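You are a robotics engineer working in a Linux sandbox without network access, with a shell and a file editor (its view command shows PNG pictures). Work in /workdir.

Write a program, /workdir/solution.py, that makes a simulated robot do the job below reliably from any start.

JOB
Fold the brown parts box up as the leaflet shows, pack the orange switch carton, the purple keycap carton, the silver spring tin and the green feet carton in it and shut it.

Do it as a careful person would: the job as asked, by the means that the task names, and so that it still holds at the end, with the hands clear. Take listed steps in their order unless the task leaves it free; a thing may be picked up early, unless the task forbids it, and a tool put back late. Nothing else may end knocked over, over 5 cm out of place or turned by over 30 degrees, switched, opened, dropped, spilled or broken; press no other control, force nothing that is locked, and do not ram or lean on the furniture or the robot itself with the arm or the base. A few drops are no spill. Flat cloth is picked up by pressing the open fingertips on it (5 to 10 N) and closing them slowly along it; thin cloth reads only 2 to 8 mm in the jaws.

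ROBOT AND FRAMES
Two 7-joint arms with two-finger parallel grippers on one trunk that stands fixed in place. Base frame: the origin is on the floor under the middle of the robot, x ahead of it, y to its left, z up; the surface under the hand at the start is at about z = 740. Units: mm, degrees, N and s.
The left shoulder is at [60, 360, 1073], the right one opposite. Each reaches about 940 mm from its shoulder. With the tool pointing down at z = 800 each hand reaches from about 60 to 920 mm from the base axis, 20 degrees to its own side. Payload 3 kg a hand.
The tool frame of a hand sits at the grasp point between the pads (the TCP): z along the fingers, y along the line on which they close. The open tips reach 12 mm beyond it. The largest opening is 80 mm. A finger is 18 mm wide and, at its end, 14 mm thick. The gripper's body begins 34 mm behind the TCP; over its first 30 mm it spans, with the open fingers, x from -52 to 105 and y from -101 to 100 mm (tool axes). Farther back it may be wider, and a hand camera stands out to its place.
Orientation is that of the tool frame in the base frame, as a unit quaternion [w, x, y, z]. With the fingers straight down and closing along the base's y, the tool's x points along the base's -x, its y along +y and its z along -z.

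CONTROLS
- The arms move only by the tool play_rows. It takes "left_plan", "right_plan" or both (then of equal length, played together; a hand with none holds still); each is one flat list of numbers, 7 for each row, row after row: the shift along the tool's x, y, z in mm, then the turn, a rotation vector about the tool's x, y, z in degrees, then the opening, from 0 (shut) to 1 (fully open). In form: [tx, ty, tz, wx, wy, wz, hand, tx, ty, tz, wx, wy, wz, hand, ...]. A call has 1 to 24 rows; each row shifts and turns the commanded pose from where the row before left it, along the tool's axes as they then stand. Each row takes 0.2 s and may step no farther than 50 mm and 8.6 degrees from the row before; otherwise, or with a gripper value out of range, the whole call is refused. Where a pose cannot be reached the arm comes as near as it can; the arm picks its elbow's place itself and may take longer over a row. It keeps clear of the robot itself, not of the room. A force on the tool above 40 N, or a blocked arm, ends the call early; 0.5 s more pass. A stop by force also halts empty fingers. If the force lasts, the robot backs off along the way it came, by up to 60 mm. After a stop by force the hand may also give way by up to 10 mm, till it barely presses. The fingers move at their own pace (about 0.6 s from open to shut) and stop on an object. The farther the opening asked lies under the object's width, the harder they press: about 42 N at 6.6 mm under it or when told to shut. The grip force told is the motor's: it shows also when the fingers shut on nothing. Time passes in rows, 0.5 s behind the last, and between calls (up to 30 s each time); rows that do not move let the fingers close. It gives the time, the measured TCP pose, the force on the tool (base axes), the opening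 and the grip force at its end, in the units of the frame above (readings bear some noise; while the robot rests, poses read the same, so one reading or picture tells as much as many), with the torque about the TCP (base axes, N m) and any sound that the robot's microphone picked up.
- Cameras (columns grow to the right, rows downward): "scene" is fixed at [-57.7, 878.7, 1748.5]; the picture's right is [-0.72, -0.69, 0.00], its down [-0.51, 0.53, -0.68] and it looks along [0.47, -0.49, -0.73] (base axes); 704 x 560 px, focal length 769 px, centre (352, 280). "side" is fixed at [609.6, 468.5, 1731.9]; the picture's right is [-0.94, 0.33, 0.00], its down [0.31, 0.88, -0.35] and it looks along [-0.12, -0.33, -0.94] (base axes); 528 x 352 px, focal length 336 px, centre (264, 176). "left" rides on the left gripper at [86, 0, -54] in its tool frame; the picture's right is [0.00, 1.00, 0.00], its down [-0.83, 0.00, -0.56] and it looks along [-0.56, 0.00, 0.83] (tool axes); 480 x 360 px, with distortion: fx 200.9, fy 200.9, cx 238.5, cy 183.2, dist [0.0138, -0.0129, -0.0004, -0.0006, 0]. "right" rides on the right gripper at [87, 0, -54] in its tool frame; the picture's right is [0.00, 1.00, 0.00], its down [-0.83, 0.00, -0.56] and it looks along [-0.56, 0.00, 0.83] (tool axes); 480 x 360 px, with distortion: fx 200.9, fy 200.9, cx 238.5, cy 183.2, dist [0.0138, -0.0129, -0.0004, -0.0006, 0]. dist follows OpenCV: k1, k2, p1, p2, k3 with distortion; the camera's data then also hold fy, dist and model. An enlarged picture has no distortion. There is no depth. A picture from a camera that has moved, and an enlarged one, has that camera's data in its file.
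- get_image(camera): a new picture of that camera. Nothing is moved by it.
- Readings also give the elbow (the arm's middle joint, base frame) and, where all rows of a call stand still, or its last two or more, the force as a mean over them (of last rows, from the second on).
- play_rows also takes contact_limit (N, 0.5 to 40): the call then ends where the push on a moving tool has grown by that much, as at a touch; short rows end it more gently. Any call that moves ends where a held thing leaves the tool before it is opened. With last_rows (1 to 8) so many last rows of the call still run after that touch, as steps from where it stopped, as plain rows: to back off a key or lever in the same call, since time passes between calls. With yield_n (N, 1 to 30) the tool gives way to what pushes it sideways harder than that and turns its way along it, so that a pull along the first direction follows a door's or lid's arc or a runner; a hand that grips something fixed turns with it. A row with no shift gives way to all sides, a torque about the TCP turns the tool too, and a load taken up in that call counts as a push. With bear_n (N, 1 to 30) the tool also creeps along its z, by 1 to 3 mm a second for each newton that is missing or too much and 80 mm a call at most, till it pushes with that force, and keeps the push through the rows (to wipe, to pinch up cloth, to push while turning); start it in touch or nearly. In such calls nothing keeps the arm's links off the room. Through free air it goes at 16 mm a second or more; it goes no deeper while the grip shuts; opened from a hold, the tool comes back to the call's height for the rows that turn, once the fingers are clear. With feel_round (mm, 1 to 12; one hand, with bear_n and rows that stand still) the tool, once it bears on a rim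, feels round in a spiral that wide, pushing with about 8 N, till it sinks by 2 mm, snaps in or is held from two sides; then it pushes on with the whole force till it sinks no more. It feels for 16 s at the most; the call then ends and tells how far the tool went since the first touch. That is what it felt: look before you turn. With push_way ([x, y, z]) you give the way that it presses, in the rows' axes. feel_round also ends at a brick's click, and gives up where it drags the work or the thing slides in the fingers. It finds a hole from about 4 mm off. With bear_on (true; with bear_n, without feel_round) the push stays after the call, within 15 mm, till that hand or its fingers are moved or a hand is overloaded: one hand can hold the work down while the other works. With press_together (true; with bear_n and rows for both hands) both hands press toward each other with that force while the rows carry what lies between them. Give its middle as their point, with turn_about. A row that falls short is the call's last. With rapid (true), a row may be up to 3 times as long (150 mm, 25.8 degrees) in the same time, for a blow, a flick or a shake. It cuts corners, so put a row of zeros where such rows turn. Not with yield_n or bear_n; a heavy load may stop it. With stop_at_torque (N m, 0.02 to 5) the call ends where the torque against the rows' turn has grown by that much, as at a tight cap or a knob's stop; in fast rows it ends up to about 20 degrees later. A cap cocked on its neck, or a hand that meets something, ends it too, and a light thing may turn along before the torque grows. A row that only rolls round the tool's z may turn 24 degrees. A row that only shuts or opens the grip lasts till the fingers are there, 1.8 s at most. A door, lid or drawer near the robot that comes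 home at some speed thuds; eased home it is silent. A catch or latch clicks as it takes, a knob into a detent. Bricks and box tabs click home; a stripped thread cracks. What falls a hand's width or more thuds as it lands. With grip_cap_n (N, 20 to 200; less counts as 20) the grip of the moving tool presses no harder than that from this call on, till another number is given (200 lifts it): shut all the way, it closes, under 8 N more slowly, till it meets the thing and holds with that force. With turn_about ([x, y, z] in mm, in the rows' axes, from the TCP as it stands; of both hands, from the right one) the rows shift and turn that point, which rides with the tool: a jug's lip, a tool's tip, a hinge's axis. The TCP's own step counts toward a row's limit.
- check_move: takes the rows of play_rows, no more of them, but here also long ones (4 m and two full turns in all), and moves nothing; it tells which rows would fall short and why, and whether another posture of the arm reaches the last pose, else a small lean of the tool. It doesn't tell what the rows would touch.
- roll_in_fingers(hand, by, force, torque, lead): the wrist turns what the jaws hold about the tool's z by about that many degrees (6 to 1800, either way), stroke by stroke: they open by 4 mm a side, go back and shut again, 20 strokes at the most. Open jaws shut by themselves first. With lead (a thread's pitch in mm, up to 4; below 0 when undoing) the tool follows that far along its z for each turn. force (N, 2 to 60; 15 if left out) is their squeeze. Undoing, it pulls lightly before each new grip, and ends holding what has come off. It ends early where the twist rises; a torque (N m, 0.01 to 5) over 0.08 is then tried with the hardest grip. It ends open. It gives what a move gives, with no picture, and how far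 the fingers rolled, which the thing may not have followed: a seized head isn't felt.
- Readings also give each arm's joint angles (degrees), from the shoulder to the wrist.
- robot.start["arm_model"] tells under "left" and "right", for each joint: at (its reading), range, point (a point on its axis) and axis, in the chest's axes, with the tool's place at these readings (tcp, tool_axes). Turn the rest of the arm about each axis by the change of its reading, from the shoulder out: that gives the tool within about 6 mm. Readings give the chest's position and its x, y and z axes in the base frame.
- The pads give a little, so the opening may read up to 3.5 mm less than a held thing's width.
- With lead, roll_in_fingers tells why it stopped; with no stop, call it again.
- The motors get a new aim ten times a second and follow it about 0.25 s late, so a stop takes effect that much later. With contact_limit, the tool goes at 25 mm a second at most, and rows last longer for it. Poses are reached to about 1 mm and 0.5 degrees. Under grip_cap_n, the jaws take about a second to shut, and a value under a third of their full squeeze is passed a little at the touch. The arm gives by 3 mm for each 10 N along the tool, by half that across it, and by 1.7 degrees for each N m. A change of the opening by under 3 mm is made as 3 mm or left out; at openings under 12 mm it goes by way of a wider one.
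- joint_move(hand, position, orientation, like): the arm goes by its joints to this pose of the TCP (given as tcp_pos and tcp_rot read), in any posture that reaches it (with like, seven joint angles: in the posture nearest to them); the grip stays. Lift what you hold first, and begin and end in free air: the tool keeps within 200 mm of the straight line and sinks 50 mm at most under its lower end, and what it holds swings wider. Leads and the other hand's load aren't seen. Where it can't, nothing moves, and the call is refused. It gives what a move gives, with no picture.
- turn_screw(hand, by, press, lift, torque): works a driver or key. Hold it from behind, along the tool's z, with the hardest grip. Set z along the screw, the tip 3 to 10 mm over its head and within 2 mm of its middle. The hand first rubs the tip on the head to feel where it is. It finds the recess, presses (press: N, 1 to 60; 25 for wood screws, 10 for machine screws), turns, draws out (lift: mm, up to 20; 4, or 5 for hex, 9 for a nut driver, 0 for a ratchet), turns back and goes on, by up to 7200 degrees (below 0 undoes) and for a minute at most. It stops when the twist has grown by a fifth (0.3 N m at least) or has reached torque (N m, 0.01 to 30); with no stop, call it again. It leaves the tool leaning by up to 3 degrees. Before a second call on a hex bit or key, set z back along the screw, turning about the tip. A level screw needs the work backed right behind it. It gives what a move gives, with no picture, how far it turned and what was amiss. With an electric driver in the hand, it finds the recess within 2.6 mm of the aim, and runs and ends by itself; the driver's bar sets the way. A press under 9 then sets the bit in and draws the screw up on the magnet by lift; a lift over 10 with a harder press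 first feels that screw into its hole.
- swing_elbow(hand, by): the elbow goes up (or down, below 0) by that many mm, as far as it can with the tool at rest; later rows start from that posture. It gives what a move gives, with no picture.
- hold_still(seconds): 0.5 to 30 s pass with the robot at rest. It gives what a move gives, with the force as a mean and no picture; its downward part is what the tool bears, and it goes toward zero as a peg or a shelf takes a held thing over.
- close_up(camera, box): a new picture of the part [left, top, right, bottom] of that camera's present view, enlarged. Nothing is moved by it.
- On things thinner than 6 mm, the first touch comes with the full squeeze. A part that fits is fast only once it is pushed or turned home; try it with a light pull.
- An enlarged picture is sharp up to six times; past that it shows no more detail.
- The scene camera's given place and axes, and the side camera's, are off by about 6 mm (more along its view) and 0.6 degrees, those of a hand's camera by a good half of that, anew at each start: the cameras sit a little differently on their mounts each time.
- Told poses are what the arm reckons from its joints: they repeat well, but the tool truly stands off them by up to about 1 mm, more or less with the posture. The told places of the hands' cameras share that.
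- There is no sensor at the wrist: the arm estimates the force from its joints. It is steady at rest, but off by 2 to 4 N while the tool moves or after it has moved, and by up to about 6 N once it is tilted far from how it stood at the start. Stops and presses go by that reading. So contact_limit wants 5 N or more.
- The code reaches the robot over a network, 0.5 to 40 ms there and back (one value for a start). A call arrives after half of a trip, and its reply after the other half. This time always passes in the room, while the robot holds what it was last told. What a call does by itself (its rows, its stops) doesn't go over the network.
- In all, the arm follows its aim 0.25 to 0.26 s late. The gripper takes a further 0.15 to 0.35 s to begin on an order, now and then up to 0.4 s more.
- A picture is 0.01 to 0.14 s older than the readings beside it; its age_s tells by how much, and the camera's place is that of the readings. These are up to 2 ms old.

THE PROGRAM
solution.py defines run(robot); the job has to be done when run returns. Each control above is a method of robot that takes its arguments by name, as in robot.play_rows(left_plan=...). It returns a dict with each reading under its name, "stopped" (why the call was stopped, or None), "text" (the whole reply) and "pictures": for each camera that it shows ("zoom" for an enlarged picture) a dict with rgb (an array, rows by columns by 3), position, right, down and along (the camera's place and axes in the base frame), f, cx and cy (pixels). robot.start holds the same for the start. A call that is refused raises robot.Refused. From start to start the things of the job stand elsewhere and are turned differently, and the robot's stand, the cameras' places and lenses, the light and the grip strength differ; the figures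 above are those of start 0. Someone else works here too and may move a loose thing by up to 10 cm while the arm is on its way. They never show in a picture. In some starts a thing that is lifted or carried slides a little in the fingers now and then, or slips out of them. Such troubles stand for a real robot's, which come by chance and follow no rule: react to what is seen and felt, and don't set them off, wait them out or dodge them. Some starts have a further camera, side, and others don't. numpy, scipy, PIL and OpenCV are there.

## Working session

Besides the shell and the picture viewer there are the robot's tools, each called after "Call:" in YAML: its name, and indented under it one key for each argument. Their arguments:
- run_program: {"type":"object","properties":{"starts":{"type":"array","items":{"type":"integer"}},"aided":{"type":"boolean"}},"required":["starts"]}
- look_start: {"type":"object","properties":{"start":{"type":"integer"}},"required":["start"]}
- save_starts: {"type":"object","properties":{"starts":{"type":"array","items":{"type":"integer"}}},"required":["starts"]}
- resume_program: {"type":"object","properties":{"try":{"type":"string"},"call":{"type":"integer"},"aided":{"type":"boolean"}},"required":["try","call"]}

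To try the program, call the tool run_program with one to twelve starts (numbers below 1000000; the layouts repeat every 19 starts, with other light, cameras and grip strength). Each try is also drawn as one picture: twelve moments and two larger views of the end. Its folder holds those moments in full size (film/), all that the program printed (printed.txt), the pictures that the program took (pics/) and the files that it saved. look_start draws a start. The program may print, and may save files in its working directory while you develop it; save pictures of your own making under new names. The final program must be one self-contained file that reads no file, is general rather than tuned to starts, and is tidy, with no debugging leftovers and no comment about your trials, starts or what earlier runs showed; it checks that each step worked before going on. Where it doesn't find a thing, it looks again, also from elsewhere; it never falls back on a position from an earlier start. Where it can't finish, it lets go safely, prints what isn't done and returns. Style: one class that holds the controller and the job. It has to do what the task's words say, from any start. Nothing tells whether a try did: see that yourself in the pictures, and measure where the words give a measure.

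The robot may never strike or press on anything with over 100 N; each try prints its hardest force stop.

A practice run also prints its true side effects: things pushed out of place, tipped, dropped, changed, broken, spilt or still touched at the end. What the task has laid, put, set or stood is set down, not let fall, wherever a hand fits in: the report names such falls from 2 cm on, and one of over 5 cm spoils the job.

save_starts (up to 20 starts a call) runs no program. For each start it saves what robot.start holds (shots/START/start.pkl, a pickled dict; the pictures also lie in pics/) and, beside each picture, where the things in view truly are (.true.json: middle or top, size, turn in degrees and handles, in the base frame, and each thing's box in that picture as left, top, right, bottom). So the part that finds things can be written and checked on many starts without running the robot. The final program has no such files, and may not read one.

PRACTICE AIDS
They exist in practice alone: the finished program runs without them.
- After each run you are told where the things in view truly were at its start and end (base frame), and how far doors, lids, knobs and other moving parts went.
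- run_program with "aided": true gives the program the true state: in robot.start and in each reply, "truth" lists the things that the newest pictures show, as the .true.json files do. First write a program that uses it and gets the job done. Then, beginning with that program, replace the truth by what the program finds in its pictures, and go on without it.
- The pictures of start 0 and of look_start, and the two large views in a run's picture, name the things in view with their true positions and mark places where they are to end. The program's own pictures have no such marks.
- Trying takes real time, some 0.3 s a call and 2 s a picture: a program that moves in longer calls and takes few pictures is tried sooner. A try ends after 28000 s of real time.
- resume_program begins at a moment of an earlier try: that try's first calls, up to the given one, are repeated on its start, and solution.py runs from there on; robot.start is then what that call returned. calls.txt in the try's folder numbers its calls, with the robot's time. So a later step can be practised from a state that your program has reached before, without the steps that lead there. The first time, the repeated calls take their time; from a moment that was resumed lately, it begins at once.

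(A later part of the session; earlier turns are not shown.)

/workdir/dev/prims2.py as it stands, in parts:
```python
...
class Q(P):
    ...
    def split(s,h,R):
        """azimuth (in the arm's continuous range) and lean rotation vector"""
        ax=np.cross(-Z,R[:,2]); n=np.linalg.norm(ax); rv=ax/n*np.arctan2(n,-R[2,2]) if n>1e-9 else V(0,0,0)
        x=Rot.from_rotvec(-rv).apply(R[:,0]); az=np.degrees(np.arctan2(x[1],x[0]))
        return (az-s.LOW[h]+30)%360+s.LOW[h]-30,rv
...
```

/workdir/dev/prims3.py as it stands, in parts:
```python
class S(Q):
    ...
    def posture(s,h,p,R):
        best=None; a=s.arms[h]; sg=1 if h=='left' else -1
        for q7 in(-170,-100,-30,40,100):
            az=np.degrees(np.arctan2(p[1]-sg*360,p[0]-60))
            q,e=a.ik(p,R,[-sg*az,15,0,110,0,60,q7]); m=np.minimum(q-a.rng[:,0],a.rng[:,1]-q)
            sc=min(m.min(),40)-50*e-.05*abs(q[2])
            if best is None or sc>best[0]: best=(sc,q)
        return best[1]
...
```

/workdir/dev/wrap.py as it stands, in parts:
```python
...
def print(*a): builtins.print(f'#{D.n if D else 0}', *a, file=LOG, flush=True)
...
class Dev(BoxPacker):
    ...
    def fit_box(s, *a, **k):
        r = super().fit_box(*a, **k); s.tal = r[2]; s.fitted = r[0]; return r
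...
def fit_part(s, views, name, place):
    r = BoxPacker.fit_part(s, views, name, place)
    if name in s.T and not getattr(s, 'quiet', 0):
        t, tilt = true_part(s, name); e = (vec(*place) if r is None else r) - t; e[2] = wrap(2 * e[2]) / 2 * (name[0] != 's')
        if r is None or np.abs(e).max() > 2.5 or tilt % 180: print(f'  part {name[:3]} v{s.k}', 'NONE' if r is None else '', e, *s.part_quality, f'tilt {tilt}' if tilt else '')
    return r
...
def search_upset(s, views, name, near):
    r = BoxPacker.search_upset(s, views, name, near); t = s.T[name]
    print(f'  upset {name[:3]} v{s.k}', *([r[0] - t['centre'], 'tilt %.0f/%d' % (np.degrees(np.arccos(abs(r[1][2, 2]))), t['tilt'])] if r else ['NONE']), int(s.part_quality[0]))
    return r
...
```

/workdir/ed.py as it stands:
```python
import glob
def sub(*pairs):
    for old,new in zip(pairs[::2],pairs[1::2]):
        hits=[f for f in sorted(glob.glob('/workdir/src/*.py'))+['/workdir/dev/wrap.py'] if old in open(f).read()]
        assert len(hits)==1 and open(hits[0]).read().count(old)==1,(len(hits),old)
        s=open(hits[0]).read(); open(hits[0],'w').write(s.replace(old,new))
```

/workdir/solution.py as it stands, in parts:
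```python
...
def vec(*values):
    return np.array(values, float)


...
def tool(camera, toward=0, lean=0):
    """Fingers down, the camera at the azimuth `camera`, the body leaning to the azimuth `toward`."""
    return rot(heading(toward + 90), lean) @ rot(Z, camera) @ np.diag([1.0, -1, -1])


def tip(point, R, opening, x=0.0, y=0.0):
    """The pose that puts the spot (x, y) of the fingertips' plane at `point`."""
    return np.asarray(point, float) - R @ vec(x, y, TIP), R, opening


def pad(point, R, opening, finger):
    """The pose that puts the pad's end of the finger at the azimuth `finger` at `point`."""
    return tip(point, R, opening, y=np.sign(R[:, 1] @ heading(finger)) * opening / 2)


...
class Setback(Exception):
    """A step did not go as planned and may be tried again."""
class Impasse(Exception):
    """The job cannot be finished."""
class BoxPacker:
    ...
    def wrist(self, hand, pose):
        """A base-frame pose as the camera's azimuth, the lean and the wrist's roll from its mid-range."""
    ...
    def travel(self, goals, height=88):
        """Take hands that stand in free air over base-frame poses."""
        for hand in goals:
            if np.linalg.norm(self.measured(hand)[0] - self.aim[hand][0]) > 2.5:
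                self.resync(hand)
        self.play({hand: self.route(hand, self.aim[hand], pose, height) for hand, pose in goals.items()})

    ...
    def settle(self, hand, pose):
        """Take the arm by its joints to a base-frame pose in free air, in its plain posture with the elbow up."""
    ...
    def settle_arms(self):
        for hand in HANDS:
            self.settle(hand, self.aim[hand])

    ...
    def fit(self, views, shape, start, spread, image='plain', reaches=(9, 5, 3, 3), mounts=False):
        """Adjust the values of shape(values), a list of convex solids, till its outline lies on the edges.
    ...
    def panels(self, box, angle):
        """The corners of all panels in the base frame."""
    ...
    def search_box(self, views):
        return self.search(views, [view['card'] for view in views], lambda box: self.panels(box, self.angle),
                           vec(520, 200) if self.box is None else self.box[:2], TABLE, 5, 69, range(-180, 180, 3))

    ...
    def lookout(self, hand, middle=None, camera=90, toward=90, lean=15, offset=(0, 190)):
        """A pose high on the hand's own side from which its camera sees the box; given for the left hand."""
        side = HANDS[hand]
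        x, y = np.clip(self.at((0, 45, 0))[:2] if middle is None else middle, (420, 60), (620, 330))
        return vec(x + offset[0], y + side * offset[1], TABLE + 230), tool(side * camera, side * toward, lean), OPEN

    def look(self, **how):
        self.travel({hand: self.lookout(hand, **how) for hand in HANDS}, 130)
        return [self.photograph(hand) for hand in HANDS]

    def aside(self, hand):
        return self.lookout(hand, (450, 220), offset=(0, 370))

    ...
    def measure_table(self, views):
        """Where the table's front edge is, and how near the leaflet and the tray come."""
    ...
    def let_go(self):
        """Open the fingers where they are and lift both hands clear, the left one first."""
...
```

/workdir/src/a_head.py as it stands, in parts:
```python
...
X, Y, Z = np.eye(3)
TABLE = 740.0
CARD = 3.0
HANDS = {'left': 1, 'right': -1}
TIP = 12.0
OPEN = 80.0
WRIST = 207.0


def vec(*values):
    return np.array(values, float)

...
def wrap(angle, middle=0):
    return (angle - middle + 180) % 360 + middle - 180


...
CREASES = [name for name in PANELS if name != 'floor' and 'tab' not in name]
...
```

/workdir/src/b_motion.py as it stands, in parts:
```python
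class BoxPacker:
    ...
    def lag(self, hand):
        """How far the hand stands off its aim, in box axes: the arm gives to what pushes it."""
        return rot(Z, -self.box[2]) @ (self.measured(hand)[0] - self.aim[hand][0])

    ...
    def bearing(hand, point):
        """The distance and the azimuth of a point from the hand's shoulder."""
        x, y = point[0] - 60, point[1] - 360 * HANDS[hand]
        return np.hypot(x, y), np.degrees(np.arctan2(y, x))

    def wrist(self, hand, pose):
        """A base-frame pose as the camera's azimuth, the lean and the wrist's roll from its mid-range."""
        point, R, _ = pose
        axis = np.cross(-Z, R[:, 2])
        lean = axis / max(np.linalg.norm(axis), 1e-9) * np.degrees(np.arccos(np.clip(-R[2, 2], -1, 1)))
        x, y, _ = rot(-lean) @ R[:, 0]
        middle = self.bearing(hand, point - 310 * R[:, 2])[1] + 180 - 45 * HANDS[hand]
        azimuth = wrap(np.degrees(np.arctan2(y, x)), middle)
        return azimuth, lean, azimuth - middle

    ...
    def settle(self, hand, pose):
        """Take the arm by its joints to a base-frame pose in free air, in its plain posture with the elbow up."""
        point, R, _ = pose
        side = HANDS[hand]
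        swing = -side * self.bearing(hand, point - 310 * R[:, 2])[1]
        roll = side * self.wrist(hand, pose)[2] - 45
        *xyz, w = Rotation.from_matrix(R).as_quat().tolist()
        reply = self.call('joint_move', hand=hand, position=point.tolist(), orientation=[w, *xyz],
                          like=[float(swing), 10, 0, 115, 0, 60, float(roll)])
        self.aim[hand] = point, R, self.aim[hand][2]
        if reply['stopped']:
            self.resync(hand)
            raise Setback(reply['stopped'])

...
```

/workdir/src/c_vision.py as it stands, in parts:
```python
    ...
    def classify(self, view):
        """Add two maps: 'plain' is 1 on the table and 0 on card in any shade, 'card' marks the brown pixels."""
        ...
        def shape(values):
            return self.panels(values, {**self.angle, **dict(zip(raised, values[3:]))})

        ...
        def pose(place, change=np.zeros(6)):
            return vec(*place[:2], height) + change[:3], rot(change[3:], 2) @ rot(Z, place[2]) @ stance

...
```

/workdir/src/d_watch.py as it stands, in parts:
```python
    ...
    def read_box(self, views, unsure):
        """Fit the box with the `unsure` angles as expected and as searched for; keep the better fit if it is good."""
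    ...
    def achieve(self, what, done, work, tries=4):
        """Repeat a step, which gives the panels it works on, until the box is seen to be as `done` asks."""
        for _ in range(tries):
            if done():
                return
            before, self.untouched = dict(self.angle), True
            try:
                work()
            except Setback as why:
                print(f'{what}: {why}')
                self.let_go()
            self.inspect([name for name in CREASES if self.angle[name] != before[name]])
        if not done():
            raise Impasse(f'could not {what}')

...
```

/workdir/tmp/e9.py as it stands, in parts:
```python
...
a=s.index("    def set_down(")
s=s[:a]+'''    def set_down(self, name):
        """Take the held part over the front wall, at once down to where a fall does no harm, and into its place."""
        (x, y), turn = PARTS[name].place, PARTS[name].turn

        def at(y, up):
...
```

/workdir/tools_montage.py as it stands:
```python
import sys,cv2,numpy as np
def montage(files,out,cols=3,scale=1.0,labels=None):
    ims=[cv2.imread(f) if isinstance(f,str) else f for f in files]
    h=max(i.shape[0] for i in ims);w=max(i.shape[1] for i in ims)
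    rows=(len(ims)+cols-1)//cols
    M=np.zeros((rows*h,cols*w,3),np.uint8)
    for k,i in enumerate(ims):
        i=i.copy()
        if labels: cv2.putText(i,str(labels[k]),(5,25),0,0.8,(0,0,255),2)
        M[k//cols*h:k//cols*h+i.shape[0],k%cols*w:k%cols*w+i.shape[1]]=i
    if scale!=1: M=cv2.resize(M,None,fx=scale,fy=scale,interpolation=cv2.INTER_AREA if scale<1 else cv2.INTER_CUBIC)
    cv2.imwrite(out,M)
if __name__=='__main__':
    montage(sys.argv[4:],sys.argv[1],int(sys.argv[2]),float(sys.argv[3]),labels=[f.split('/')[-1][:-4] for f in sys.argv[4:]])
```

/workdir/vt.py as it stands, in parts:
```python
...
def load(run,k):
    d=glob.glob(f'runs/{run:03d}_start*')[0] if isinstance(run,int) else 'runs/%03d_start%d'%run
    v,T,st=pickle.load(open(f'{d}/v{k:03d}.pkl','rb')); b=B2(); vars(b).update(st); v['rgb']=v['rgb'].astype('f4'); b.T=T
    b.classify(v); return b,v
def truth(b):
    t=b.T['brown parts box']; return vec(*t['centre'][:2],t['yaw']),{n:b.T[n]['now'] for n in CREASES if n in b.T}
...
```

View /workdir/tmp/a.png

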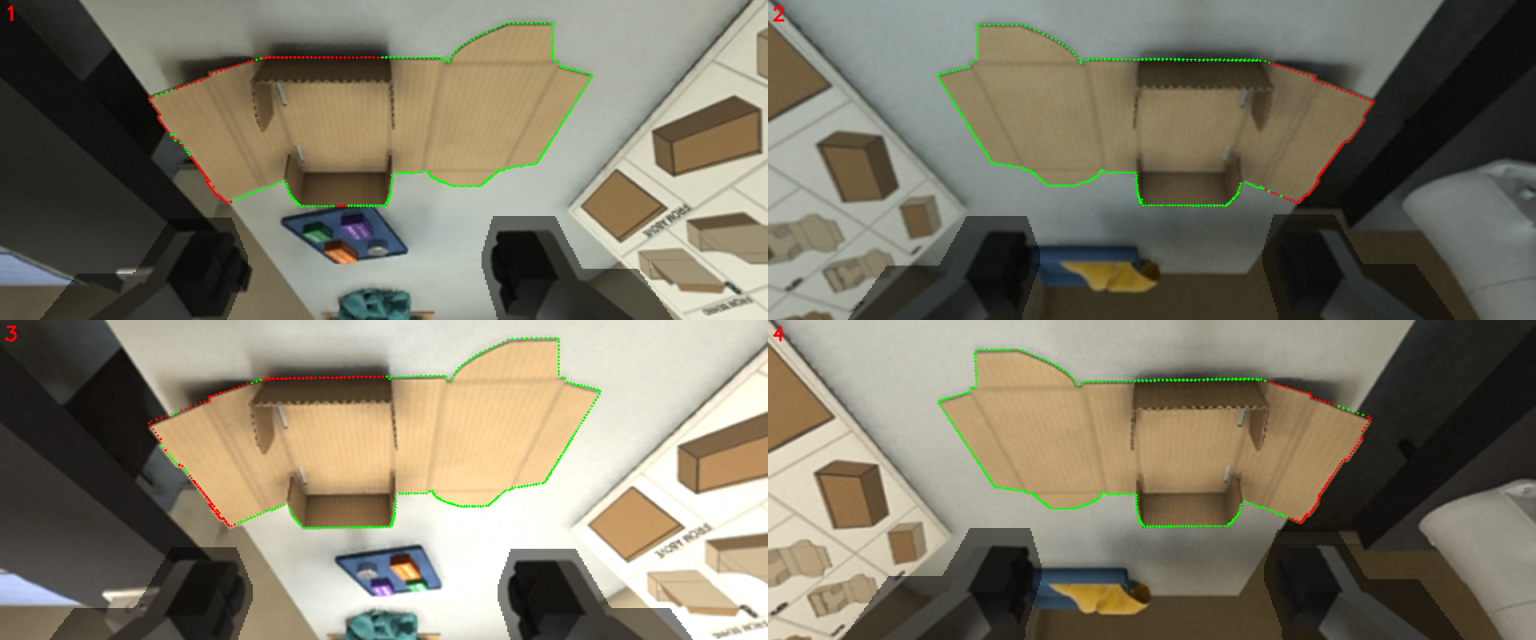

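```bash
cd /workdir; sed -n 175,299p src/c_vision.py; cat src/f_pack.py src/g_shut.py
```

```text
        """How many pixels tell against the box having these angles."""
        solids = self.panels(self.box, {**self.angle, **angle})
        return sum(((self.silhouette(view, solids) != view['card']) & ~view['hidden']).sum() for view in views)

    def search(self, views, masks, shape, near, level, cell, half, turns):
        """The place (x, y, yaw) where the shadows that shape(place) casts from the cameras cover the masks best."""
        xs, ys = np.arange(200, 950, cell), np.arange(-450, 750, cell)
        xs, ys = (np.pad(v, half, 'reflect', reflect_type='odd') for v in (xs, ys))
        spots = block(xs, ys, [level]).reshape(len(xs), len(ys), 3)
        on_table = (spots[..., 0] > self.edge + 15) & (spots[..., 0] < self.leaflet + 10)
        maps = [((2 * self.sample(view, mask, spots) - 1) * self.visible(view, spots) * on_table).astype(np.float32)
                for view, mask in zip(views, masks)]
        best = -np.inf
        for yaw in turns:
            score = 0
            for view, seen in zip(views, maps):
                shadow = np.zeros((2 * half + 1, 2 * half + 1), np.uint8)
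                for solid in shape((*near, yaw)):
                    rays = solid - view['eye']
                    cast = (view['eye'] + rays * (level - view['eye'][2]) / rays[:, 2:])[:, :2]
                    corners = np.round((cast - near)[:, ::-1] / cell + half).astype(np.int32)
                    cv2.fillPoly(shadow, [cv2.convexHull(corners)], 1)
                pattern = 2.0 * shadow - cv2.dilate(shadow, np.ones((half // 5 | 1,) * 2, np.uint8))
                score = score + cv2.matchTemplate(seen, pattern.astype(np.float32), cv2.TM_CCORR)
            i, j = np.unravel_index(score.argmax(), score.shape)
            if score[i, j] > best:
                best, place = score[i, j], vec(xs[i + half], ys[j + half], yaw)
        return place

    def search_box(self, views):
        return self.search(views, [view['card'] for view in views], lambda box: self.panels(box, self.angle),
                           vec(520, 200) if self.box is None else self.box[:2], TABLE, 5, 69, range(-180, 180, 3))

    def coloured(self, view, name):
        """The pixels that have a part's colour; those of the tin are grey and do not blend into the table."""
        rgb = cv2.GaussianBlur(view['rgb'], (0, 0), 0.8)
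        hue, saturation, _ = cv2.split(cv2.cvtColor(rgb / self.white[view['hand']], cv2.COLOR_RGB2HSV))
        if PARTS[name].hues:
            low, high = PARTS[name].hues
            brown = (hue > 26) & (hue < 50) & (rgb[..., 0] < 235)
            return (saturation > 0.13) & ((hue - low) % 360 < high - low) & ~brown
        span = view['K'][0, 0] * PARTS[name].size[0] / (view['eye'][2] - TABLE - 20)
        grey = saturation < 0.13
        shade = gaussian_filter(rgb[..., 1] * grey, 3) / (gaussian_filter(1.0 * grey, 3) + 1e-6)
        even = grey & ~binary_dilation(grey & (np.abs(rgb[..., 1] - shade) > 6))
        _, areas = cv2.connectedComponents(even.astype(np.uint8), connectivity=4)
        table = even & (np.bincount(areas.ravel())[areas] > 2 * span ** 2)
        return binary_opening(grey & ~table, iterations=2)

    def cover(self, view, point):
        """The pixels where the robot, or a panel that stands before a point, hides what lies there."""
        before = [panel for panel in self.panels(self.box, self.angle)
                  if np.prod((np.array([view['eye'], point]) - panel[0]) @ (panel[len(panel) // 2] - panel[0])) < 0]
        return view['hidden'] | (self.silhouette(view, before) > 0)

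    def set_off(self, view, solid):
        """Add the map 'ground', 0 for the colours inside a solid's outline and 1 for those round it, and 'cover'."""
        view['cover'] = self.cover(view, solid.mean(0))
        mask = self.silhouette(view, [solid])
        ring = cv2.dilate(mask, np.ones((25, 25))) - cv2.dilate(mask, np.ones((5, 5)))
        bins = tuple(np.moveaxis(view['rgb'].clip(0, 255).astype(int) // 8, -1, 0))
        shares = []
        for area in (cv2.erode(mask, np.ones((5, 5))), ring):
            counts = np.zeros((32, 32, 32))
            np.add.at(counts, bins, area * ~view['cover'])
            shares.append(gaussian_filter(counts, 1.0)[bins] / (counts.sum() + 1) + 1e-6)
        view['ground'] = (shares[1] / sum(shares)).astype(np.float32)
        return (mask > 0) & ~view['cover']

    def fit_part(self, views, name, place):
        """A part's (x, y, yaw, level) fitted from near `place`, or None if it is not seen there."""
        spread = [6, 6, 6 if PARTS[name].hues else 0.1, 2 if len(views) > 1 else 0.1]
        for reaches in ((8, 5), (4, 3), (3, 3)):
            areas = [self.set_off(view, top_face(name, *place)) for view in views]
            place, tally = self.fit(views, lambda values: [top_face(name, *values)], place, spread, 'ground', reaches)
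        found, sought = tally.sum(0)
        share = np.mean([self.coloured(view, name)[area].sum() / (area.sum() + 1) for view, area in zip(views, areas)])
        self.part_quality = int(found), int(sought), round(float(share), 2)
        return place if found > 0.65 * sought + 3 and share > 0.2 else None

    def search_part(self, views, name, near):
        part = PARTS[name]
        masks = [self.coloured(view, name) for view in views]
        for _ in range(3):
            rough = self.search(views, masks, lambda place: [top_face(name, *place)], near,
                                TABLE + CARD + part.size[2], 2.5, 30, range(0, 180, 10) if part.hues else [0])
            place = self.fit_part(views, name, (*rough, TABLE + CARD))
            if place is not None:
                return place
            for view, mask in zip(views, masks):
                mask &= self.silhouette(view, [top_face(name, *rough)]) == 0
        return None

    def fit_upset(self, views, masks, name, near, stance, level):
        """How well a part that rests about like `stance` on `level` can be laid over the masks, and how it then lies."""
        corners = body(name, 0, stance)
        lit = slice(None) if PARTS[name].hues else corners[:, 2] > 8
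        height = level + corners[:, 2].max()

        def pose(place, change=np.zeros(6)):
            return vec(*place[:2], height) + change[:3], rot(change[3:], 2) @ rot(Z, place[2]) @ stance

        place = self.search(views, masks, lambda place: [body(name, *pose(place))[lit]], near, height, 2.5, 40,
                            range(0, 180, 15))
        votes = [(mask - 0.4) * ~self.cover(view, pose(place)[0]) for view, mask in zip(views, masks)]

        def cost(change):
            solid = body(name, *pose(place, change))
            agreement = sum(vote[self.silhouette(view, [solid[lit]]) > 0].sum() for view, vote in zip(views, votes))
            return 30 * abs(min(solid[:, 2]) - level) ** 0.7 + 2 * np.hypot(*change[3:5]) - agreement

        best = np.zeros(6)
        for step in (10, 6, 3):
            options = {'initial_simplex': best + step * np.eye(7, 6), 'maxfev': 200}
            best = minimize(cost, best, method='Nelder-Mead', options=options).x
        return -cost(best), pose(place, best)

    def search_upset(self, views, name, near):
        """The middle and the axes of a part that may stand, lean or lie on something, or None if it is not seen."""
        masks = [self.coloured(view, name) for view in views]
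        rests = [(np.eye(3), 0), (np.eye(3), 20), (rot(X, 90), 0), (rot(Y, 90), 0)]
        merit, pose = max((self.fit_upset(views, masks, name, near, stance, TABLE + CARD + up) for stance, up in rests),
                          key=lambda fit: fit[0])
        self.part_quality = merit, 0
        return pose if merit > (400 if PARTS[name].hues else 80) else None

    # ---------------------------------------------------------------- packing

    def look_down(self, spot, camera):
        self.travel({'right': (vec(*spot[:2], TABLE + 210) + 70 * heading(camera), tool(camera), OPEN)}, 130)
        return self.photograph('right')

    def find_part(self, name):
        """Look for a part where it was last, on the tray, in the box and round about, till it is seen lying flat."""
        spots = [self.tray_middle, self.box[:2], (420, -60), (650, -60), (420, -300), (650, -300)]
        if name in self.seen:
            spots.insert(0, np.clip(self.seen[name][:2], (420, -300), (650, 170)))
        for spot in spots:
            views = [self.look_down(spot, camera) for camera in (180, 270)]
            place = self.search_part(views, name, vec(*spot))
            if place is not None and len(self.missed) < 2:
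                return place
            views.append(self.look_down(spot, 360))
            pose = self.search_upset(views, name, vec(*spot))
            if pose:
                self.lay_out(name, views, *pose)
                raise Setback(f'the {name} first had to be laid out flat')
        raise Impasse(f'the {name} was not found')

    def best_grip(self, name, views, middle, R):
        """The grip from above on a part lying any way that best clears the box and the other parts."""
        places = {part: self.search_part(views, part, middle[:2]) for part in PARTS if part != name}
        solids = self.panels(self.box, self.angle)
        solids += [top_face(part, *place) for part, place in places.items() if place is not None]
        edges = np.vstack([np.linspace(a, b, 40) for solid in solids for a, b in itertools.combinations(solid, 2)])
        spans = list(zip(R.T, PARTS[name].size))
        if not PARTS[name].hues:
            spans += [(heading(azimuth), PARTS[name].size[0]) for azimuth in range(0, 180, 20)]
        point = vec(*middle[:2], max(middle[2] - 3, body(name, middle, R)[:, 2].max() - 33, TABLE + 8))
        choices = []
        for (axis, span), margin in itertools.product(spans, (30, 18, 8)):
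            camera = wrap(2 * np.degrees(np.arctan2(-axis[0], axis[1])), 540) / 2
            pose = tip(point, tool(camera), min(OPEN, span + margin))
            x, y, z = ((edges - pose[0]) @ pose[1]).T
            fingers = (np.abs(x) < 11) & (np.abs(y) < pose[2] / 2 + np.interp(z, (-34, TIP), (26, 15))) & (z < TIP)
            clashes = (fingers | (np.abs(x) < 22) & (np.abs(y) < 102) & (z < -34)).sum()
            repeats = sum(abs(pose[1][:, 1] @ missed[1][:, 1]) > 0.9 for missed in self.missed)
            awkward = 40 * axis[2] ** 2 + 40 / (pose[2] - span) + 2 * (span < 27)
            choices.append((3 * clashes ** 0.5 + 3 * repeats + awkward, pose))
        return min(choices, key=lambda choice: choice[0])[1]

    def lower(self, pose, step=5):
        """Come down to a base-frame pose or till something is touched. Gives the height that is left."""
        self.play({'right': [pose]}, step, may_touch=True, contact_limit=9)
        return self.measured('right')[0][2] - pose[0][2]

    def release(self):
        self.nudge('right', opening=min(OPEN, self.width('right') + 8))
        self.rise('right', 100)

    def lay_out(self, name, views, middle, R):
        """Take a part that stands, leans or is hemmed in to a free spot, and lean it over there if it may stand."""
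        tin = not PARTS[name].hues
        grip = self.best_grip(name, views, middle, R)
        spot = self.free_spot([*views, self.look_down(self.tray_middle, 270)], middle, on_tray=tin)
        self.seen[name] = middle
        self.missed.append(grip)
        self.travel({'right': grip}, 130)
        self.play({'right': [shifted(grip, 35 * Z)]})
        if self.lower(grip) > 7:
            raise Setback(f'the fingers cannot get round the {name}')
        self.nudge('right', opening=0)
        if self.width('right') < 13:
            raise Setback(f'the fingers missed the {name}')
        self.missed, self.seen[name] = [], spot
        if self.width('right') < 27:
            down = tip(spot + 50 * Z, tool(315, 225, 42), 0)
        else:
            down = tip(spot + 7 * Z, tool(315, 135, 48 if tin or abs(R[2, 2]) < 0.7 else 0), 0)
        self.travel({'right': down}, grip[0][2] + 75 - TABLE)
        self.play({'right': [(vec(*down[0][:2], TABLE + 65), down[1], 0)]}, 25)
        self.lower(down, 4)
        self.nudge('right', opening=OPEN)
        self.nudge('right', -50 * down[1][:, 2], step=15)
        self.rise('right', 130)

    def pick(self, name):
        """Come down on a part, looking again on the way, and grip it. Gives the pose of the grip."""
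        width = PARTS[name].size[1]
        self.seen[name] = place = self.find_part(name)
        camera = wrap(2 * (place[2] if PARTS[name].hues else self.box[2]), 540) / 2

        def grip(up=0.0, opening=width + 13):
            turn = wrap(2 * (place[2] - camera)) / 2 if PARTS[name].hues else 0
            return tip((*place[:2], place[3] + 9 + up), tool(camera + turn), opening)

        self.missed.append(grip())
        for up in (85, 30):
            self.travel({'right': grip(up)}, 0)
            self.play({'right': [grip(up)]})
            seen = self.fit_part([self.photograph('right')], name, place)
            if seen is None and len(self.missed) == 1:
                raise Setback(f'the {name} has moved')
            place = place if seen is None else seen
        self.play({'right': [grip(30)]})
        if self.lower(grip()) > 3:
            raise Setback(f'the fingers cannot get round the {name}')
        self.play({'right': [grip(opening=0)]})
        if not self.holds(name):
            raise Setback(f'the fingers missed the {name}')
        self.missed = []
        return grip(opening=0)

    def holds(self, name):
        return -5 < self.width('right') - PARTS[name].size[1] < 2

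    def set_down(self, name):
        """Take the held part over the front wall, at once down to where a fall does no harm, and into its place."""
        (x, y), turn = PARTS[name].place, PARTS[name].turn

        def at(y, up):
            return tip((x, y, CARD + 9 + up), tool(turn), 0)

        self.approach('right', at(-105, 60), 84)
        if not self.holds(name):
            raise Setback(f'the {name} has slipped')
        self.move('right', [at(y - 12, 60), at(y, 58), at(y, 40)])
        left = self.lower(self.to_base(at(y, 6)))
        if left > 5:
            raise Setback(f'something is in the way of the {name}')
        if left < 1.5:
            self.move('right', [at(y, -1)], 2)
        self.release()

    def pack(self, name):
        self.packed.discard(name)
        self.stand_aside('left')
        grip = self.pick(name)
        try:
            self.set_down(name)
        except Setback:
            if self.width('right') > 13:
                self.travel({'right': grip}, 90)
                self.lower(shifted(grip, -5 * Z), 4)
                self.release()
            self.seen[name] = self.measured('right')[0]
            raise
        self.seen[name] = self.own_place(name)
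        self.nudge('right', opening=OPEN)
        place = self.fit_part([self.photograph('right')], name, self.own_place(name))
        if place is not None:
            self.seen[name] = place
            self.packed.add(name)

    def own_place(self, name):
        return vec(*self.at((*PARTS[name].place, 0))[:2], self.box[2] + PARTS[name].turn, TABLE + CARD)

    def is_packed(self, name):
        return name in self.packed and np.linalg.norm(self.seen[name][:2] - self.own_place(name)[:2]) < 8

    # ---------------------------------------------------------------- shutting

    def behind_lid(self, back, lid, along=55, lean=55, depth=3, opening=OPEN):
        """The pose in which the fingertips push on the outside of the lid, so far along it."""
        R, normal = tool(270, 90, lean), vec(0, *circle(back + lid - 90))
        clear = CARD / 2 - depth + max(0, 17.5 * R[:, 0] @ normal)
        return tip(self.on_lid(back, lid, along) - 22 * X + clear * normal, R, opening, x=8.75)

    def before_flap(self, lid, flap, off=1.5):
        """The pose in which the edge of a pad touches the outside of the flap, with the back wall up."""
        angle = 89.5 + lid + flap
        y, z = self.on_lid(89.5, lid)[1:] + 33 * circle(angle) + off * circle(angle - 90)
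        return self.flap_finger(y, max(z, 62))

    @staticmethod
    def flap_finger(y, z):
        return pad((52, y, z), tool(0, 270, 30), 56, 270)

    def raise_lid(self):
        """Hold the front wall down and push back wall and lid over from behind, till the flap hangs over the box."""
        def on_wall(y, z):
            return tip((97, y, z), tool(270, 270, 45), OPEN, x=8.75)

        stations = np.array([(0, 0, 92, 45), (30, 10, 92, 50), (55, 14, 92, 55), (78, 16, 80, 55),
                             (88, 24, 62, 55), (89, 40, 55, 55), (89, 52, 55, 55)])
        back, lid = self.angle['back wall'], self.angle['lid']
        way = [[np.interp(total, stations[:, :2].sum(1), column) for column in stations.T]
               for total in np.arange(141, min(back + lid, 135), -5)[::-1]]
        entry = self.behind_lid(back, lid, *way[0][2:], depth=-8, opening=32)
        entry = shifted(entry, Z * max(0, 24 - entry[0][2]))
        self.approach('right', on_wall(-58, 62), 130)
        self.move('right', [on_wall(-58, 62), on_wall(-58, 54)], 20)
        self.move('right', [on_wall(-58, 45)], 1.5)
        self.hover('left', shifted(entry, 80 * Y), 200)
        self.angle.update({'back wall': 89.5, 'lid': 90, 'lid flap': 90})
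        self.move('left', [shifted(entry, 80 * Y)])
        self.move('left', [entry], 10)
        self.move('left', [self.behind_lid(*station, depth=2, opening=32) for station in way], 12)
        self.move('right', [on_wall(-58, 56), on_wall(-105, 58), on_wall(-140, 100)], 10)

    def shut(self):
        """Bring the lid down while a finger steers the flap in behind the front wall."""
        self.raise_lid()
        self.move('right', [self.flap_finger(-150, 140)])
        self.move('left', [self.behind_lid(89.5, lid) for lid in (56, 60)], 6)
        self.move('right', [self.before_flap(61.5, 60, off) for off in (25, 6)], 15)
        self.move('right', [self.before_flap(61.5, flap) for flap in range(60, 121, 5)], 4)
        way = np.linspace(0, 1, 7)[1:]
        self.play({'right': [self.to_base(self.before_flap(61.5 + 9 * t, 120 - 3 * t)) for t in way],
                   'left': [self.to_base(self.behind_lid(89.5, 60 + 9 * t)) for t in way]}, 6)
        self.move('left', [self.behind_lid(89.5, lid, lean=lean) for lid, lean in ((72, 53), (74, 51))], 4)
        self.entered = self.lag('left')
        self.move('right', [self.flap_finger(*spot) for spot in ((-48, 62), (-62, 68), (-90, 110), (-160, 140))], 8)
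        for lid, lean in ((80, 42), (84, 38), (88, 35), (90, 35)):
            self.move('left', [self.behind_lid(89.5, lid, lean=lean)], 4)
            if self.lag('left')[2] > 9:
                raise Setback('the flap did not go in')
        self.wait(8)
        self.nudge('left', 20 * Z, step=2)
        self.rise('left', 130)

    # ---------------------------------------------------------------- the job

    def is_shut(self):
        return self.angle['back wall'] > 80 and self.angle['back wall'] + self.angle['lid'] > 174

    def steps(self):
        def checked(what, done, work, tries):
            return what, lambda: self.achieve(what, done, work, tries)

        return [('find the blank', self.survey), ('fold the box', self.fold),
                *(checked(f'pack the {name}', partial(self.is_packed, name), partial(self.pack, name), 10)
                  for name in PARTS),
                checked('shut the lid', self.is_shut, self.shut, 5)]

    def do_job(self):
        steps = self.steps()
        for k, (_, step) in enumerate(steps):
            try:
                step()
            except (Setback, Impasse) as why:
                self.let_go()
                print(f'Stopped: {why}. Not done: {", ".join(what for what, _ in steps[k:])}.')
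                return
        print('The box is folded, packed and shut.')


def run(robot):
    BoxPacker(robot).do_job()
```

```bash
cd /workdir; cat > tmp/e.py <<'E'
from ed import sub
sub('''        """Add two maps: 'plain' is 1 on the table and 0 on card in any shade, 'card' marks the brown pixels."""
''','''        """Add three maps: 'plain' is 1 on the table and 0 on card in any shade, 'card' marks the brown pixels,
        'cover' those where no outline can be made out."""
''','''(green > blue) & (red > 0.12)
''','''(green > blue) & (red > 0.12)
        view['cover'] = view['hidden'] | (np.maximum(red, blue) < 0.4) & ~view['card']
''',"view.get('cover', view['hidden']))","view['cover'])",
'''and 1 for those round it, and 'cover'."""''','''and 1 for those round it; set 'cover'."""''')
E
PYTHONPATH=$PYTHONPATH:. python3 tmp/e.py; cat > tmp/s.py <<'E'
exec(open('vt.py').read())
import re,sys
from multiprocessing import Pool
def one(a):
    s,k,tag=a
    out=[]
    for new in (0,1):
        b,v=load((97,s),k-1); _,w=load((97,s),k); b.classify(w)
        if not new: v['cover']=v['hidden']; w['cover']=w['hidden']
        loose=[n for n in CREASES if n not in b.locked and b.angle[n]>0]
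        good=b.read_box([v,w],[]); t=b.fit_box([v,w],reaches=(3,))[2]
        out.append((good,t,b.box.copy(),dict(b.angle)))
    tb=truth(b)[0]
    def err(x): e=x-tb; e[2]=wrap(e[2]); return np.abs(e).max()
    return s,k,tag,[(o[0],(o[1][0]-40)/o[1][1],o[1][1],err(o[2])) for o in out],max(abs(out[0][3][n]-out[1][3][n]) for n in CREASES)
jobs=[]
for d in glob.glob('runs/097_start*'):
    s=int(d.split('start')[1])
    for l in open(d+'/log.txt'):
        m=re.match(r'#\d+ v(\d+) (\w+) \[',l)
        if m and m[2]!='survey': jobs.append((s,int(m[1]),m[2]))
R=Pool(8).map(one,jobs)
for tag in dict.fromkeys(r[2] for r in R):
    r=[x for x in R if x[2]==tag]; a=np.array([x[3] for x in r],float)
    print(tag,len(r),'old min %.2f err %.1f | new min %.2f err %.1f sought %d | dang %.1f'%(a[:,0,1].min(),a[:,0,3].max(),a[:,1,1].min(),a[:,1,3].max(),a[:,1,2].min(),max(x[4] for x in r)))
E
PYTHONPATH=$PYTHONPATH:. python3 tmp/s.py
```

```text
ras 10 old min 0.82 err 2.1 | new min 0.92 err 2.1 sought 595 | dang 0.4
stbip 28 old min 0.90 err 1.7 | new min 0.91 err 1.6 sought 635 | dang 1.0
rtls 7 old min 0.84 err 2.1 | new min 0.88 err 2.1 sought 610 | dang 0.6
ftlei 10 old min 0.88 err 2.1 | new min 0.92 err 2.0 sought 605 | dang 0.5
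ftrei 10 old min 0.86 err 1.8 | new min 0.90 err 1.8 sought 610 | dang 0.6
stfw 11 old min 0.67 err 1.7 | new min 0.81 err 1.7 sought 605 | dang 2.7
ltfw 16 old min 0.62 err 1.3 | new min 0.61 err 1.3 sought 642 | dang 0.0
rtllw 9 old min 0.93 err 1.5 | new min 0.94 err 1.5 sought 730 | dang 0.2
rtrlw 9 old min 0.93 err 1.8 | new min 0.94 err 1.8 sought 752 | dang 0.1
ctf 9 old min 0.81 err 2.3 | new min 0.82 err 2.3 sought 772 | dang 0.3
ptosc 9 old min 0.82 err 2.4 | new min 0.82 err 2.4 sought 764 | dang 0.2
stl 9 old min 0.92 err 1.8 | new min 0.93 err 1.8 sought 724 | dang 3.4
rtrs 3 old min 0.88 err 1.1 | new min 0.90 err 1.2 sought 628 | dang 0.4
```

```bash
cd /workdir; ls tmp/*.png *.png 2>/dev/null | head -40; ls runs/001_*/ runs/002_*/ | head -40
```

```text
tmp/a.png
tmp/b.png
tmp/m.png
tmp/m1.png
tmp/m2.png
tmp/m3.png
tmp/rect.png
runs/002_start0/:
calls.txt
film
film.png
pics
printed.txt
solution.pyls: cannot access 'runs/001_*/': No such file or directory
```

```bash
cd /workdir; ls -la tmp/*.png; ls runs | head -8 | tr '\n' ' '; ls runs/002_start0/pics runs/003*/pics | head -30; python3 -c "
import json;print(json.load(open('start0/pics/000_scene.json')).keys())"; ls start0 start0/pics
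```

```text
-rw-r--r-- 1 agent agent 1133618 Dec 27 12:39 tmp/a.png
-rw-r--r-- 1 agent agent 1828984 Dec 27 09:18 tmp/b.png
-rw-r--r-- 1 agent agent 1190583 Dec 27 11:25 tmp/m.png
-rw-r--r-- 1 agent agent 3353669 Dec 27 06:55 tmp/m1.png
-rw-r--r-- 1 agent agent 3285300 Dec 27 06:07 tmp/m2.png
-rw-r--r-- 1 agent agent 1392333 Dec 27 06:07 tmp/m3.png
-rw-r--r-- 1 agent agent 1899779 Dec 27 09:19 tmp/rect.png
002_start0 003_start4 004_start4 005_start4 006_start4 007_start4 008_start4 009_start4 runs/002_start0/pics:
000_left.json
000_left.png
000_right.json
000_right.png
000_scene.json
000_scene.png
000_side.json
000_side.png
002_scene.json
002_scene.png
003_zoom.json
003_zoom.png
004_zoom.json
004_zoom.png
005_zoom.json
005_zoom.png
006_zoom.json
006_zoom.png
007_zoom.json
007_zoom.png
008_zoom.json
008_zoom.png
009_zoom.json
009_zoom.png
010_zoom.json
010_zoom.png
011_zoom.json
011_zoom.png
012_zoom.json
dict_keys(['position', 'right', 'down', 'along', 'f', 'cx', 'cy', 'age_s'])
start0:
pics

start0/pics:
000_left.json
000_left.png
000_right.json
000_right.png
000_scene.json
000_scene.png
000_side.json
000_side.png
```

```bash
cd /workdir; python3 -c "
import cv2
a=cv2.imread('tmp/m2.png'); print(a.shape); cv2.imwrite('tmp/a.png',cv2.resize(a,None,fx=1500/a.shape[1],fy=1500/a.shape[1],interpolation=cv2.INTER_AREA))"
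```

```text
(1120, 2112, 3)
```

View /workdir/tmp/a.png

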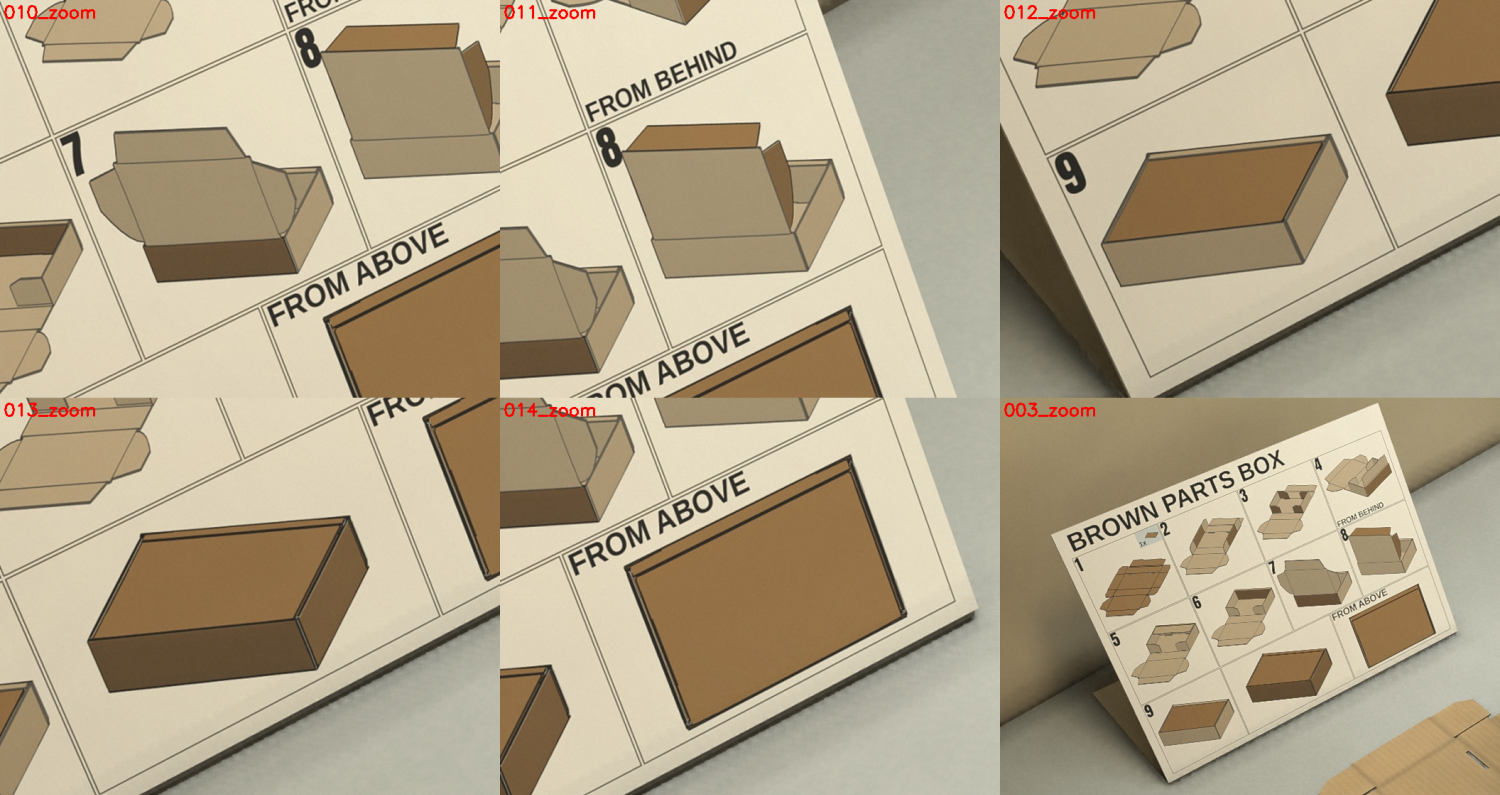

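```bash
cd /workdir; cp -r src src_backup_101; cat > tmp/e.py <<'E'
from ed import sub
sub('''        self.part_quality = int(found), int(sought), round(float(share), 2)
''','',
'''        self.part_quality = merit, 0
''','',
'''        self.entered = self.lag('left')
''','',
''' *s.part_quality,''','',
''', int(s.part_quality[0]))''',')',
'''"""Repeat a step, which gives the panels it works on, until the box is seen to be as `done` asks."""''',
'''"""Repeat a step until the box is seen to be as `done` asks. The step notes the angles that it aims for."""''',
'''self.bearing(hand, point - 310 * R[:, 2])[1] + 180''','''self.bearing(hand, point - ROLL_JOINT * R[:, 2])[1] + 180''',
'''-side * self.bearing(hand, point - 310 * R[:, 2])[1]''','''-side * self.bearing(hand, point - ROLL_JOINT * R[:, 2])[1]''',
'''TABLE = 740.0
CARD = 3.0
HANDS = {'left': 1, 'right': -1}
TIP = 12.0
OPEN = 80.0
WRIST = 207.0
''','''HANDS = {'left': 1, 'right': -1}
TABLE = 740.0
CARD = 3.0
OPEN = 80.0
TIP = 12.0  # the fingertips, beyond the TCP
WRIST = 207.0  # the wrist, behind the TCP
FOREARM = 310.0  # the point behind the TCP that the arm's swing follows
''',
'''        def pose(place, change=np.zeros(6)):
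''','''        def pose(place, change=(0,) * 6):
''')
import glob
for f in glob.glob('src/*.py'):
    s=open(f).read().replace('ROLL_JOINT','FOREARM'); open(f,'w').write(s)
E
PYTHONPATH=$PYTHONPATH:. python3 tmp/e.py; cat src/*.py | awk 'length>120 {print NR": "$0}'; python3 -m pyflakes --version; python3 -m pycodestyle --version; grep -n "^1[0-9]\|^[0-9]" /dev/null
```

```text
632:         """How well a part that rests about like `stance` on `level` can be laid over the masks, and how it then lies."""
702:         """The axes of a grid on the table, and its cells that are seen beside the box, that are taken, that are blue."""
953:         return (apart - 3 * max(0, 50 - apart) - 3 * max(0, strain) - 0.1 * max(strain, -100) - 10 * crowded + 2 * self.angle[role.name]
957:         return tip((role.sign * 195, role.y, 0), tool(role.camera if self.angle[role.name] < 28 else role.outward), OPEN)
971:         return pad(role.crease + vec(role.sign * out, 0, up), tool(role.camera, role.outward, lean), opening, role.outward)
python3.13: No module named pyflakes
python3.13: No module named pycodestyle
```

```bash
cd /workdir; cat > tmp/e.py <<'E'
from ed import sub
sub('''"""How well a part that rests about like `stance` on `level` can be laid over the masks, and how it then lies."""''',
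'''"""How well a part that rests about like `stance` on `level` covers the masks, and how it then lies."""''',
'''"""The axes of a grid on the table, and its cells that are seen beside the box, that are taken, that are blue."""''',
'''"""The axes of a grid on the table, and which of its cells beside the box are seen, are taken, are blue."""''',
'''        return (apart - 3 * max(0, 50 - apart) - 3 * max(0, strain) - 0.1 * max(strain, -100) - 10 * crowded + 2 * self.angle[role.name]
                - 25 * repeats - 0.3 * abs(role.slant) - 0.3 * abs(role.y) - 0.1 * abs(self.wrist(*moves[1])[2]))
''','''        cramped = 3 * max(0, 50 - apart) + 3 * max(0, strain) + 0.1 * max(strain, -100) + 10 * crowded
        skew = 0.3 * abs(role.slant) + 0.3 * abs(role.y) + 0.1 * abs(self.wrist(*moves[1])[2])
        return apart + 2 * self.angle[role.name] - cramped - skew - 25 * repeats
''',
'''        return tip((role.sign * 195, role.y, 0), tool(role.camera if self.angle[role.name] < 28 else role.outward), OPEN)
''','''        camera = role.camera if self.angle[role.name] < 28 else role.outward
        return tip((role.sign * 195, role.y, 0), tool(camera), OPEN)
''',
'''        return pad(role.crease + vec(role.sign * out, 0, up), tool(role.camera, role.outward, lean), opening, role.outward)
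''','''        spot = role.crease + vec(role.sign * out, 0, up)
        return pad(spot, tool(role.camera, role.outward, lean), opening, role.outward)
''',
'''            except (Setback, Impasse) as why:
                self.let_go()
''','''            except (Setback, Impasse, ValueError, cv2.error) as why:
                self.let_go()
''',
'''        """Find the flat blank, and from it the errors of the cameras' mounts and the free part of the table."""
        for middle in ((520, 200), (520, 200), (460, 60), (600, 330), (600, 60), (460, 330)):
            views = self.look(middle=middle)
            self.box = self.search_box(views)
            self.settle_arms()
            views = (self.look() + self.look(camera=180, toward=60, lean=25, offset=(-30, 140))
                     + self.look(camera=0, toward=130, lean=30, offset=(20, 140)))
            values, tally = self.fit(views, lambda values: self.panels(values, self.angle),
                                     [*self.box, *np.zeros(12)], [20, 20, 5, *[4, 4, 4, 0.5, 0.5, 0.5] * 2],
                                     reaches=(14, 9, 6, 4, 3, 3), mounts=True)
            if (tally[:, 0] > 0.6 * tally[:, 1] + 20).all():
                self.box = values[:3]
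                self.measure_table(views)
                self.travel({hand: self.lookout(hand) for hand in HANDS}, 130)
                self.settle_arms()
                return
            self.mount = {hand: np.zeros(6) for hand in HANDS}
        raise Impasse('the flat blank was not found')
''','''        """Look for the flat blank from one place after another."""
        for middle in ((520, 200), (520, 200), (460, 60), (600, 330), (600, 60), (460, 330)):
            try:
                return self.measure_blank(middle)
            except Setback as why:
                print(f'looking for the blank: {why}')
                self.regroup()
        raise Impasse('the flat blank was not found')

    def measure_blank(self, middle):
        """Find the blank, and from it the errors of the cameras' mounts and the free part of the table."""
        self.mount = {hand: np.zeros(6) for hand in HANDS}
        self.box = self.search_box(self.look(middle=middle))
        self.settle_arms()
        views = (self.look() + self.look(camera=180, toward=60, lean=25, offset=(-30, 140))
                 + self.look(camera=0, toward=130, lean=30, offset=(20, 140)))
        values, tally = self.fit(views, lambda values: self.panels(values, self.angle),
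                                 [*self.box, *np.zeros(12)], [20, 20, 5, *[4, 4, 4, 0.5, 0.5, 0.5] * 2],
                                 reaches=(14, 9, 6, 4, 3, 3), mounts=True)
        if (tally[:, 0] <= 0.6 * tally[:, 1] + 20).any():
            raise Setback('its outline was not made out')
        self.box = values[:3]
        self.measure_table(views)
        self.travel({hand: self.lookout(hand) for hand in HANDS}, 130)
        self.settle_arms()
''',
'''                print(f'looking at the box: {why}')
                self.let_go()
                for hand in HANDS:
                    with suppress(Setback):
                        self.settle(hand, self.aside(hand))
''','''                print(f'looking at the box: {why}')
                self.regroup()
''',
'''    # ---------------------------------------------------------------- holding and moving the box
''','''    def regroup(self):
        """Let go and bring each arm to its own side in its plain posture."""
        self.let_go()
        for hand in HANDS:
            with suppress(Setback):
                self.settle(hand, self.aside(hand))

    # ---------------------------------------------------------------- holding and moving the box
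''')
E
PYTHONPATH=$PYTHONPATH:. python3 tmp/e.py; cat src/*.py > solution.py; python3 -m py_compile solution.py; awk 'length>120 {print NR": "$0}' solution.py
cat > tmp/lint.py <<'E'
import ast,re,collections
s=open('solution.py').read(); t=ast.parse(s)
words=collections.Counter(re.findall(r'\w+',s))
for n in ast.walk(t):
    if isinstance(n,(ast.FunctionDef,ast.ClassDef)) and words[n.name]<2: print('unused',n.name)
    if isinstance(n,(ast.Import,ast.ImportFrom)):
        for a in n.names:
            if words[a.asname or a.name]<2: print('unused import',a.name)
    if isinstance(n,ast.FunctionDef):
        names=collections.Counter(x.id for x in ast.walk(n) if isinstance(x,ast.Name) and isinstance(x.ctx,ast.Load))
        for x in ast.walk(n):
            v=x.id if isinstance(x,ast.Name) and isinstance(x.ctx,ast.Store) else x.arg if isinstance(x,ast.arg) else None
            if v and v not in names and v not in('_','self'): print('unused local',n.name,v)
E
python3 tmp/lint.py; wc solution.py; python3 -c "
print([(s,s%19) for s in (1007,1008,1009,1010,1011,1012,1013,1014,1015,1016)])"
```

```text
unused run
unused __init__
unused local play plan
unused local play plan
unused local search_part mask
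unused local search_part mask
 1458  9154 75264 solution.py
[(1007, 0), (1008, 1), (1009, 2), (1010, 3), (1011, 4), (1012, 5), (1013, 6), (1014, 7), (1015, 8), (1016, 9)]
```

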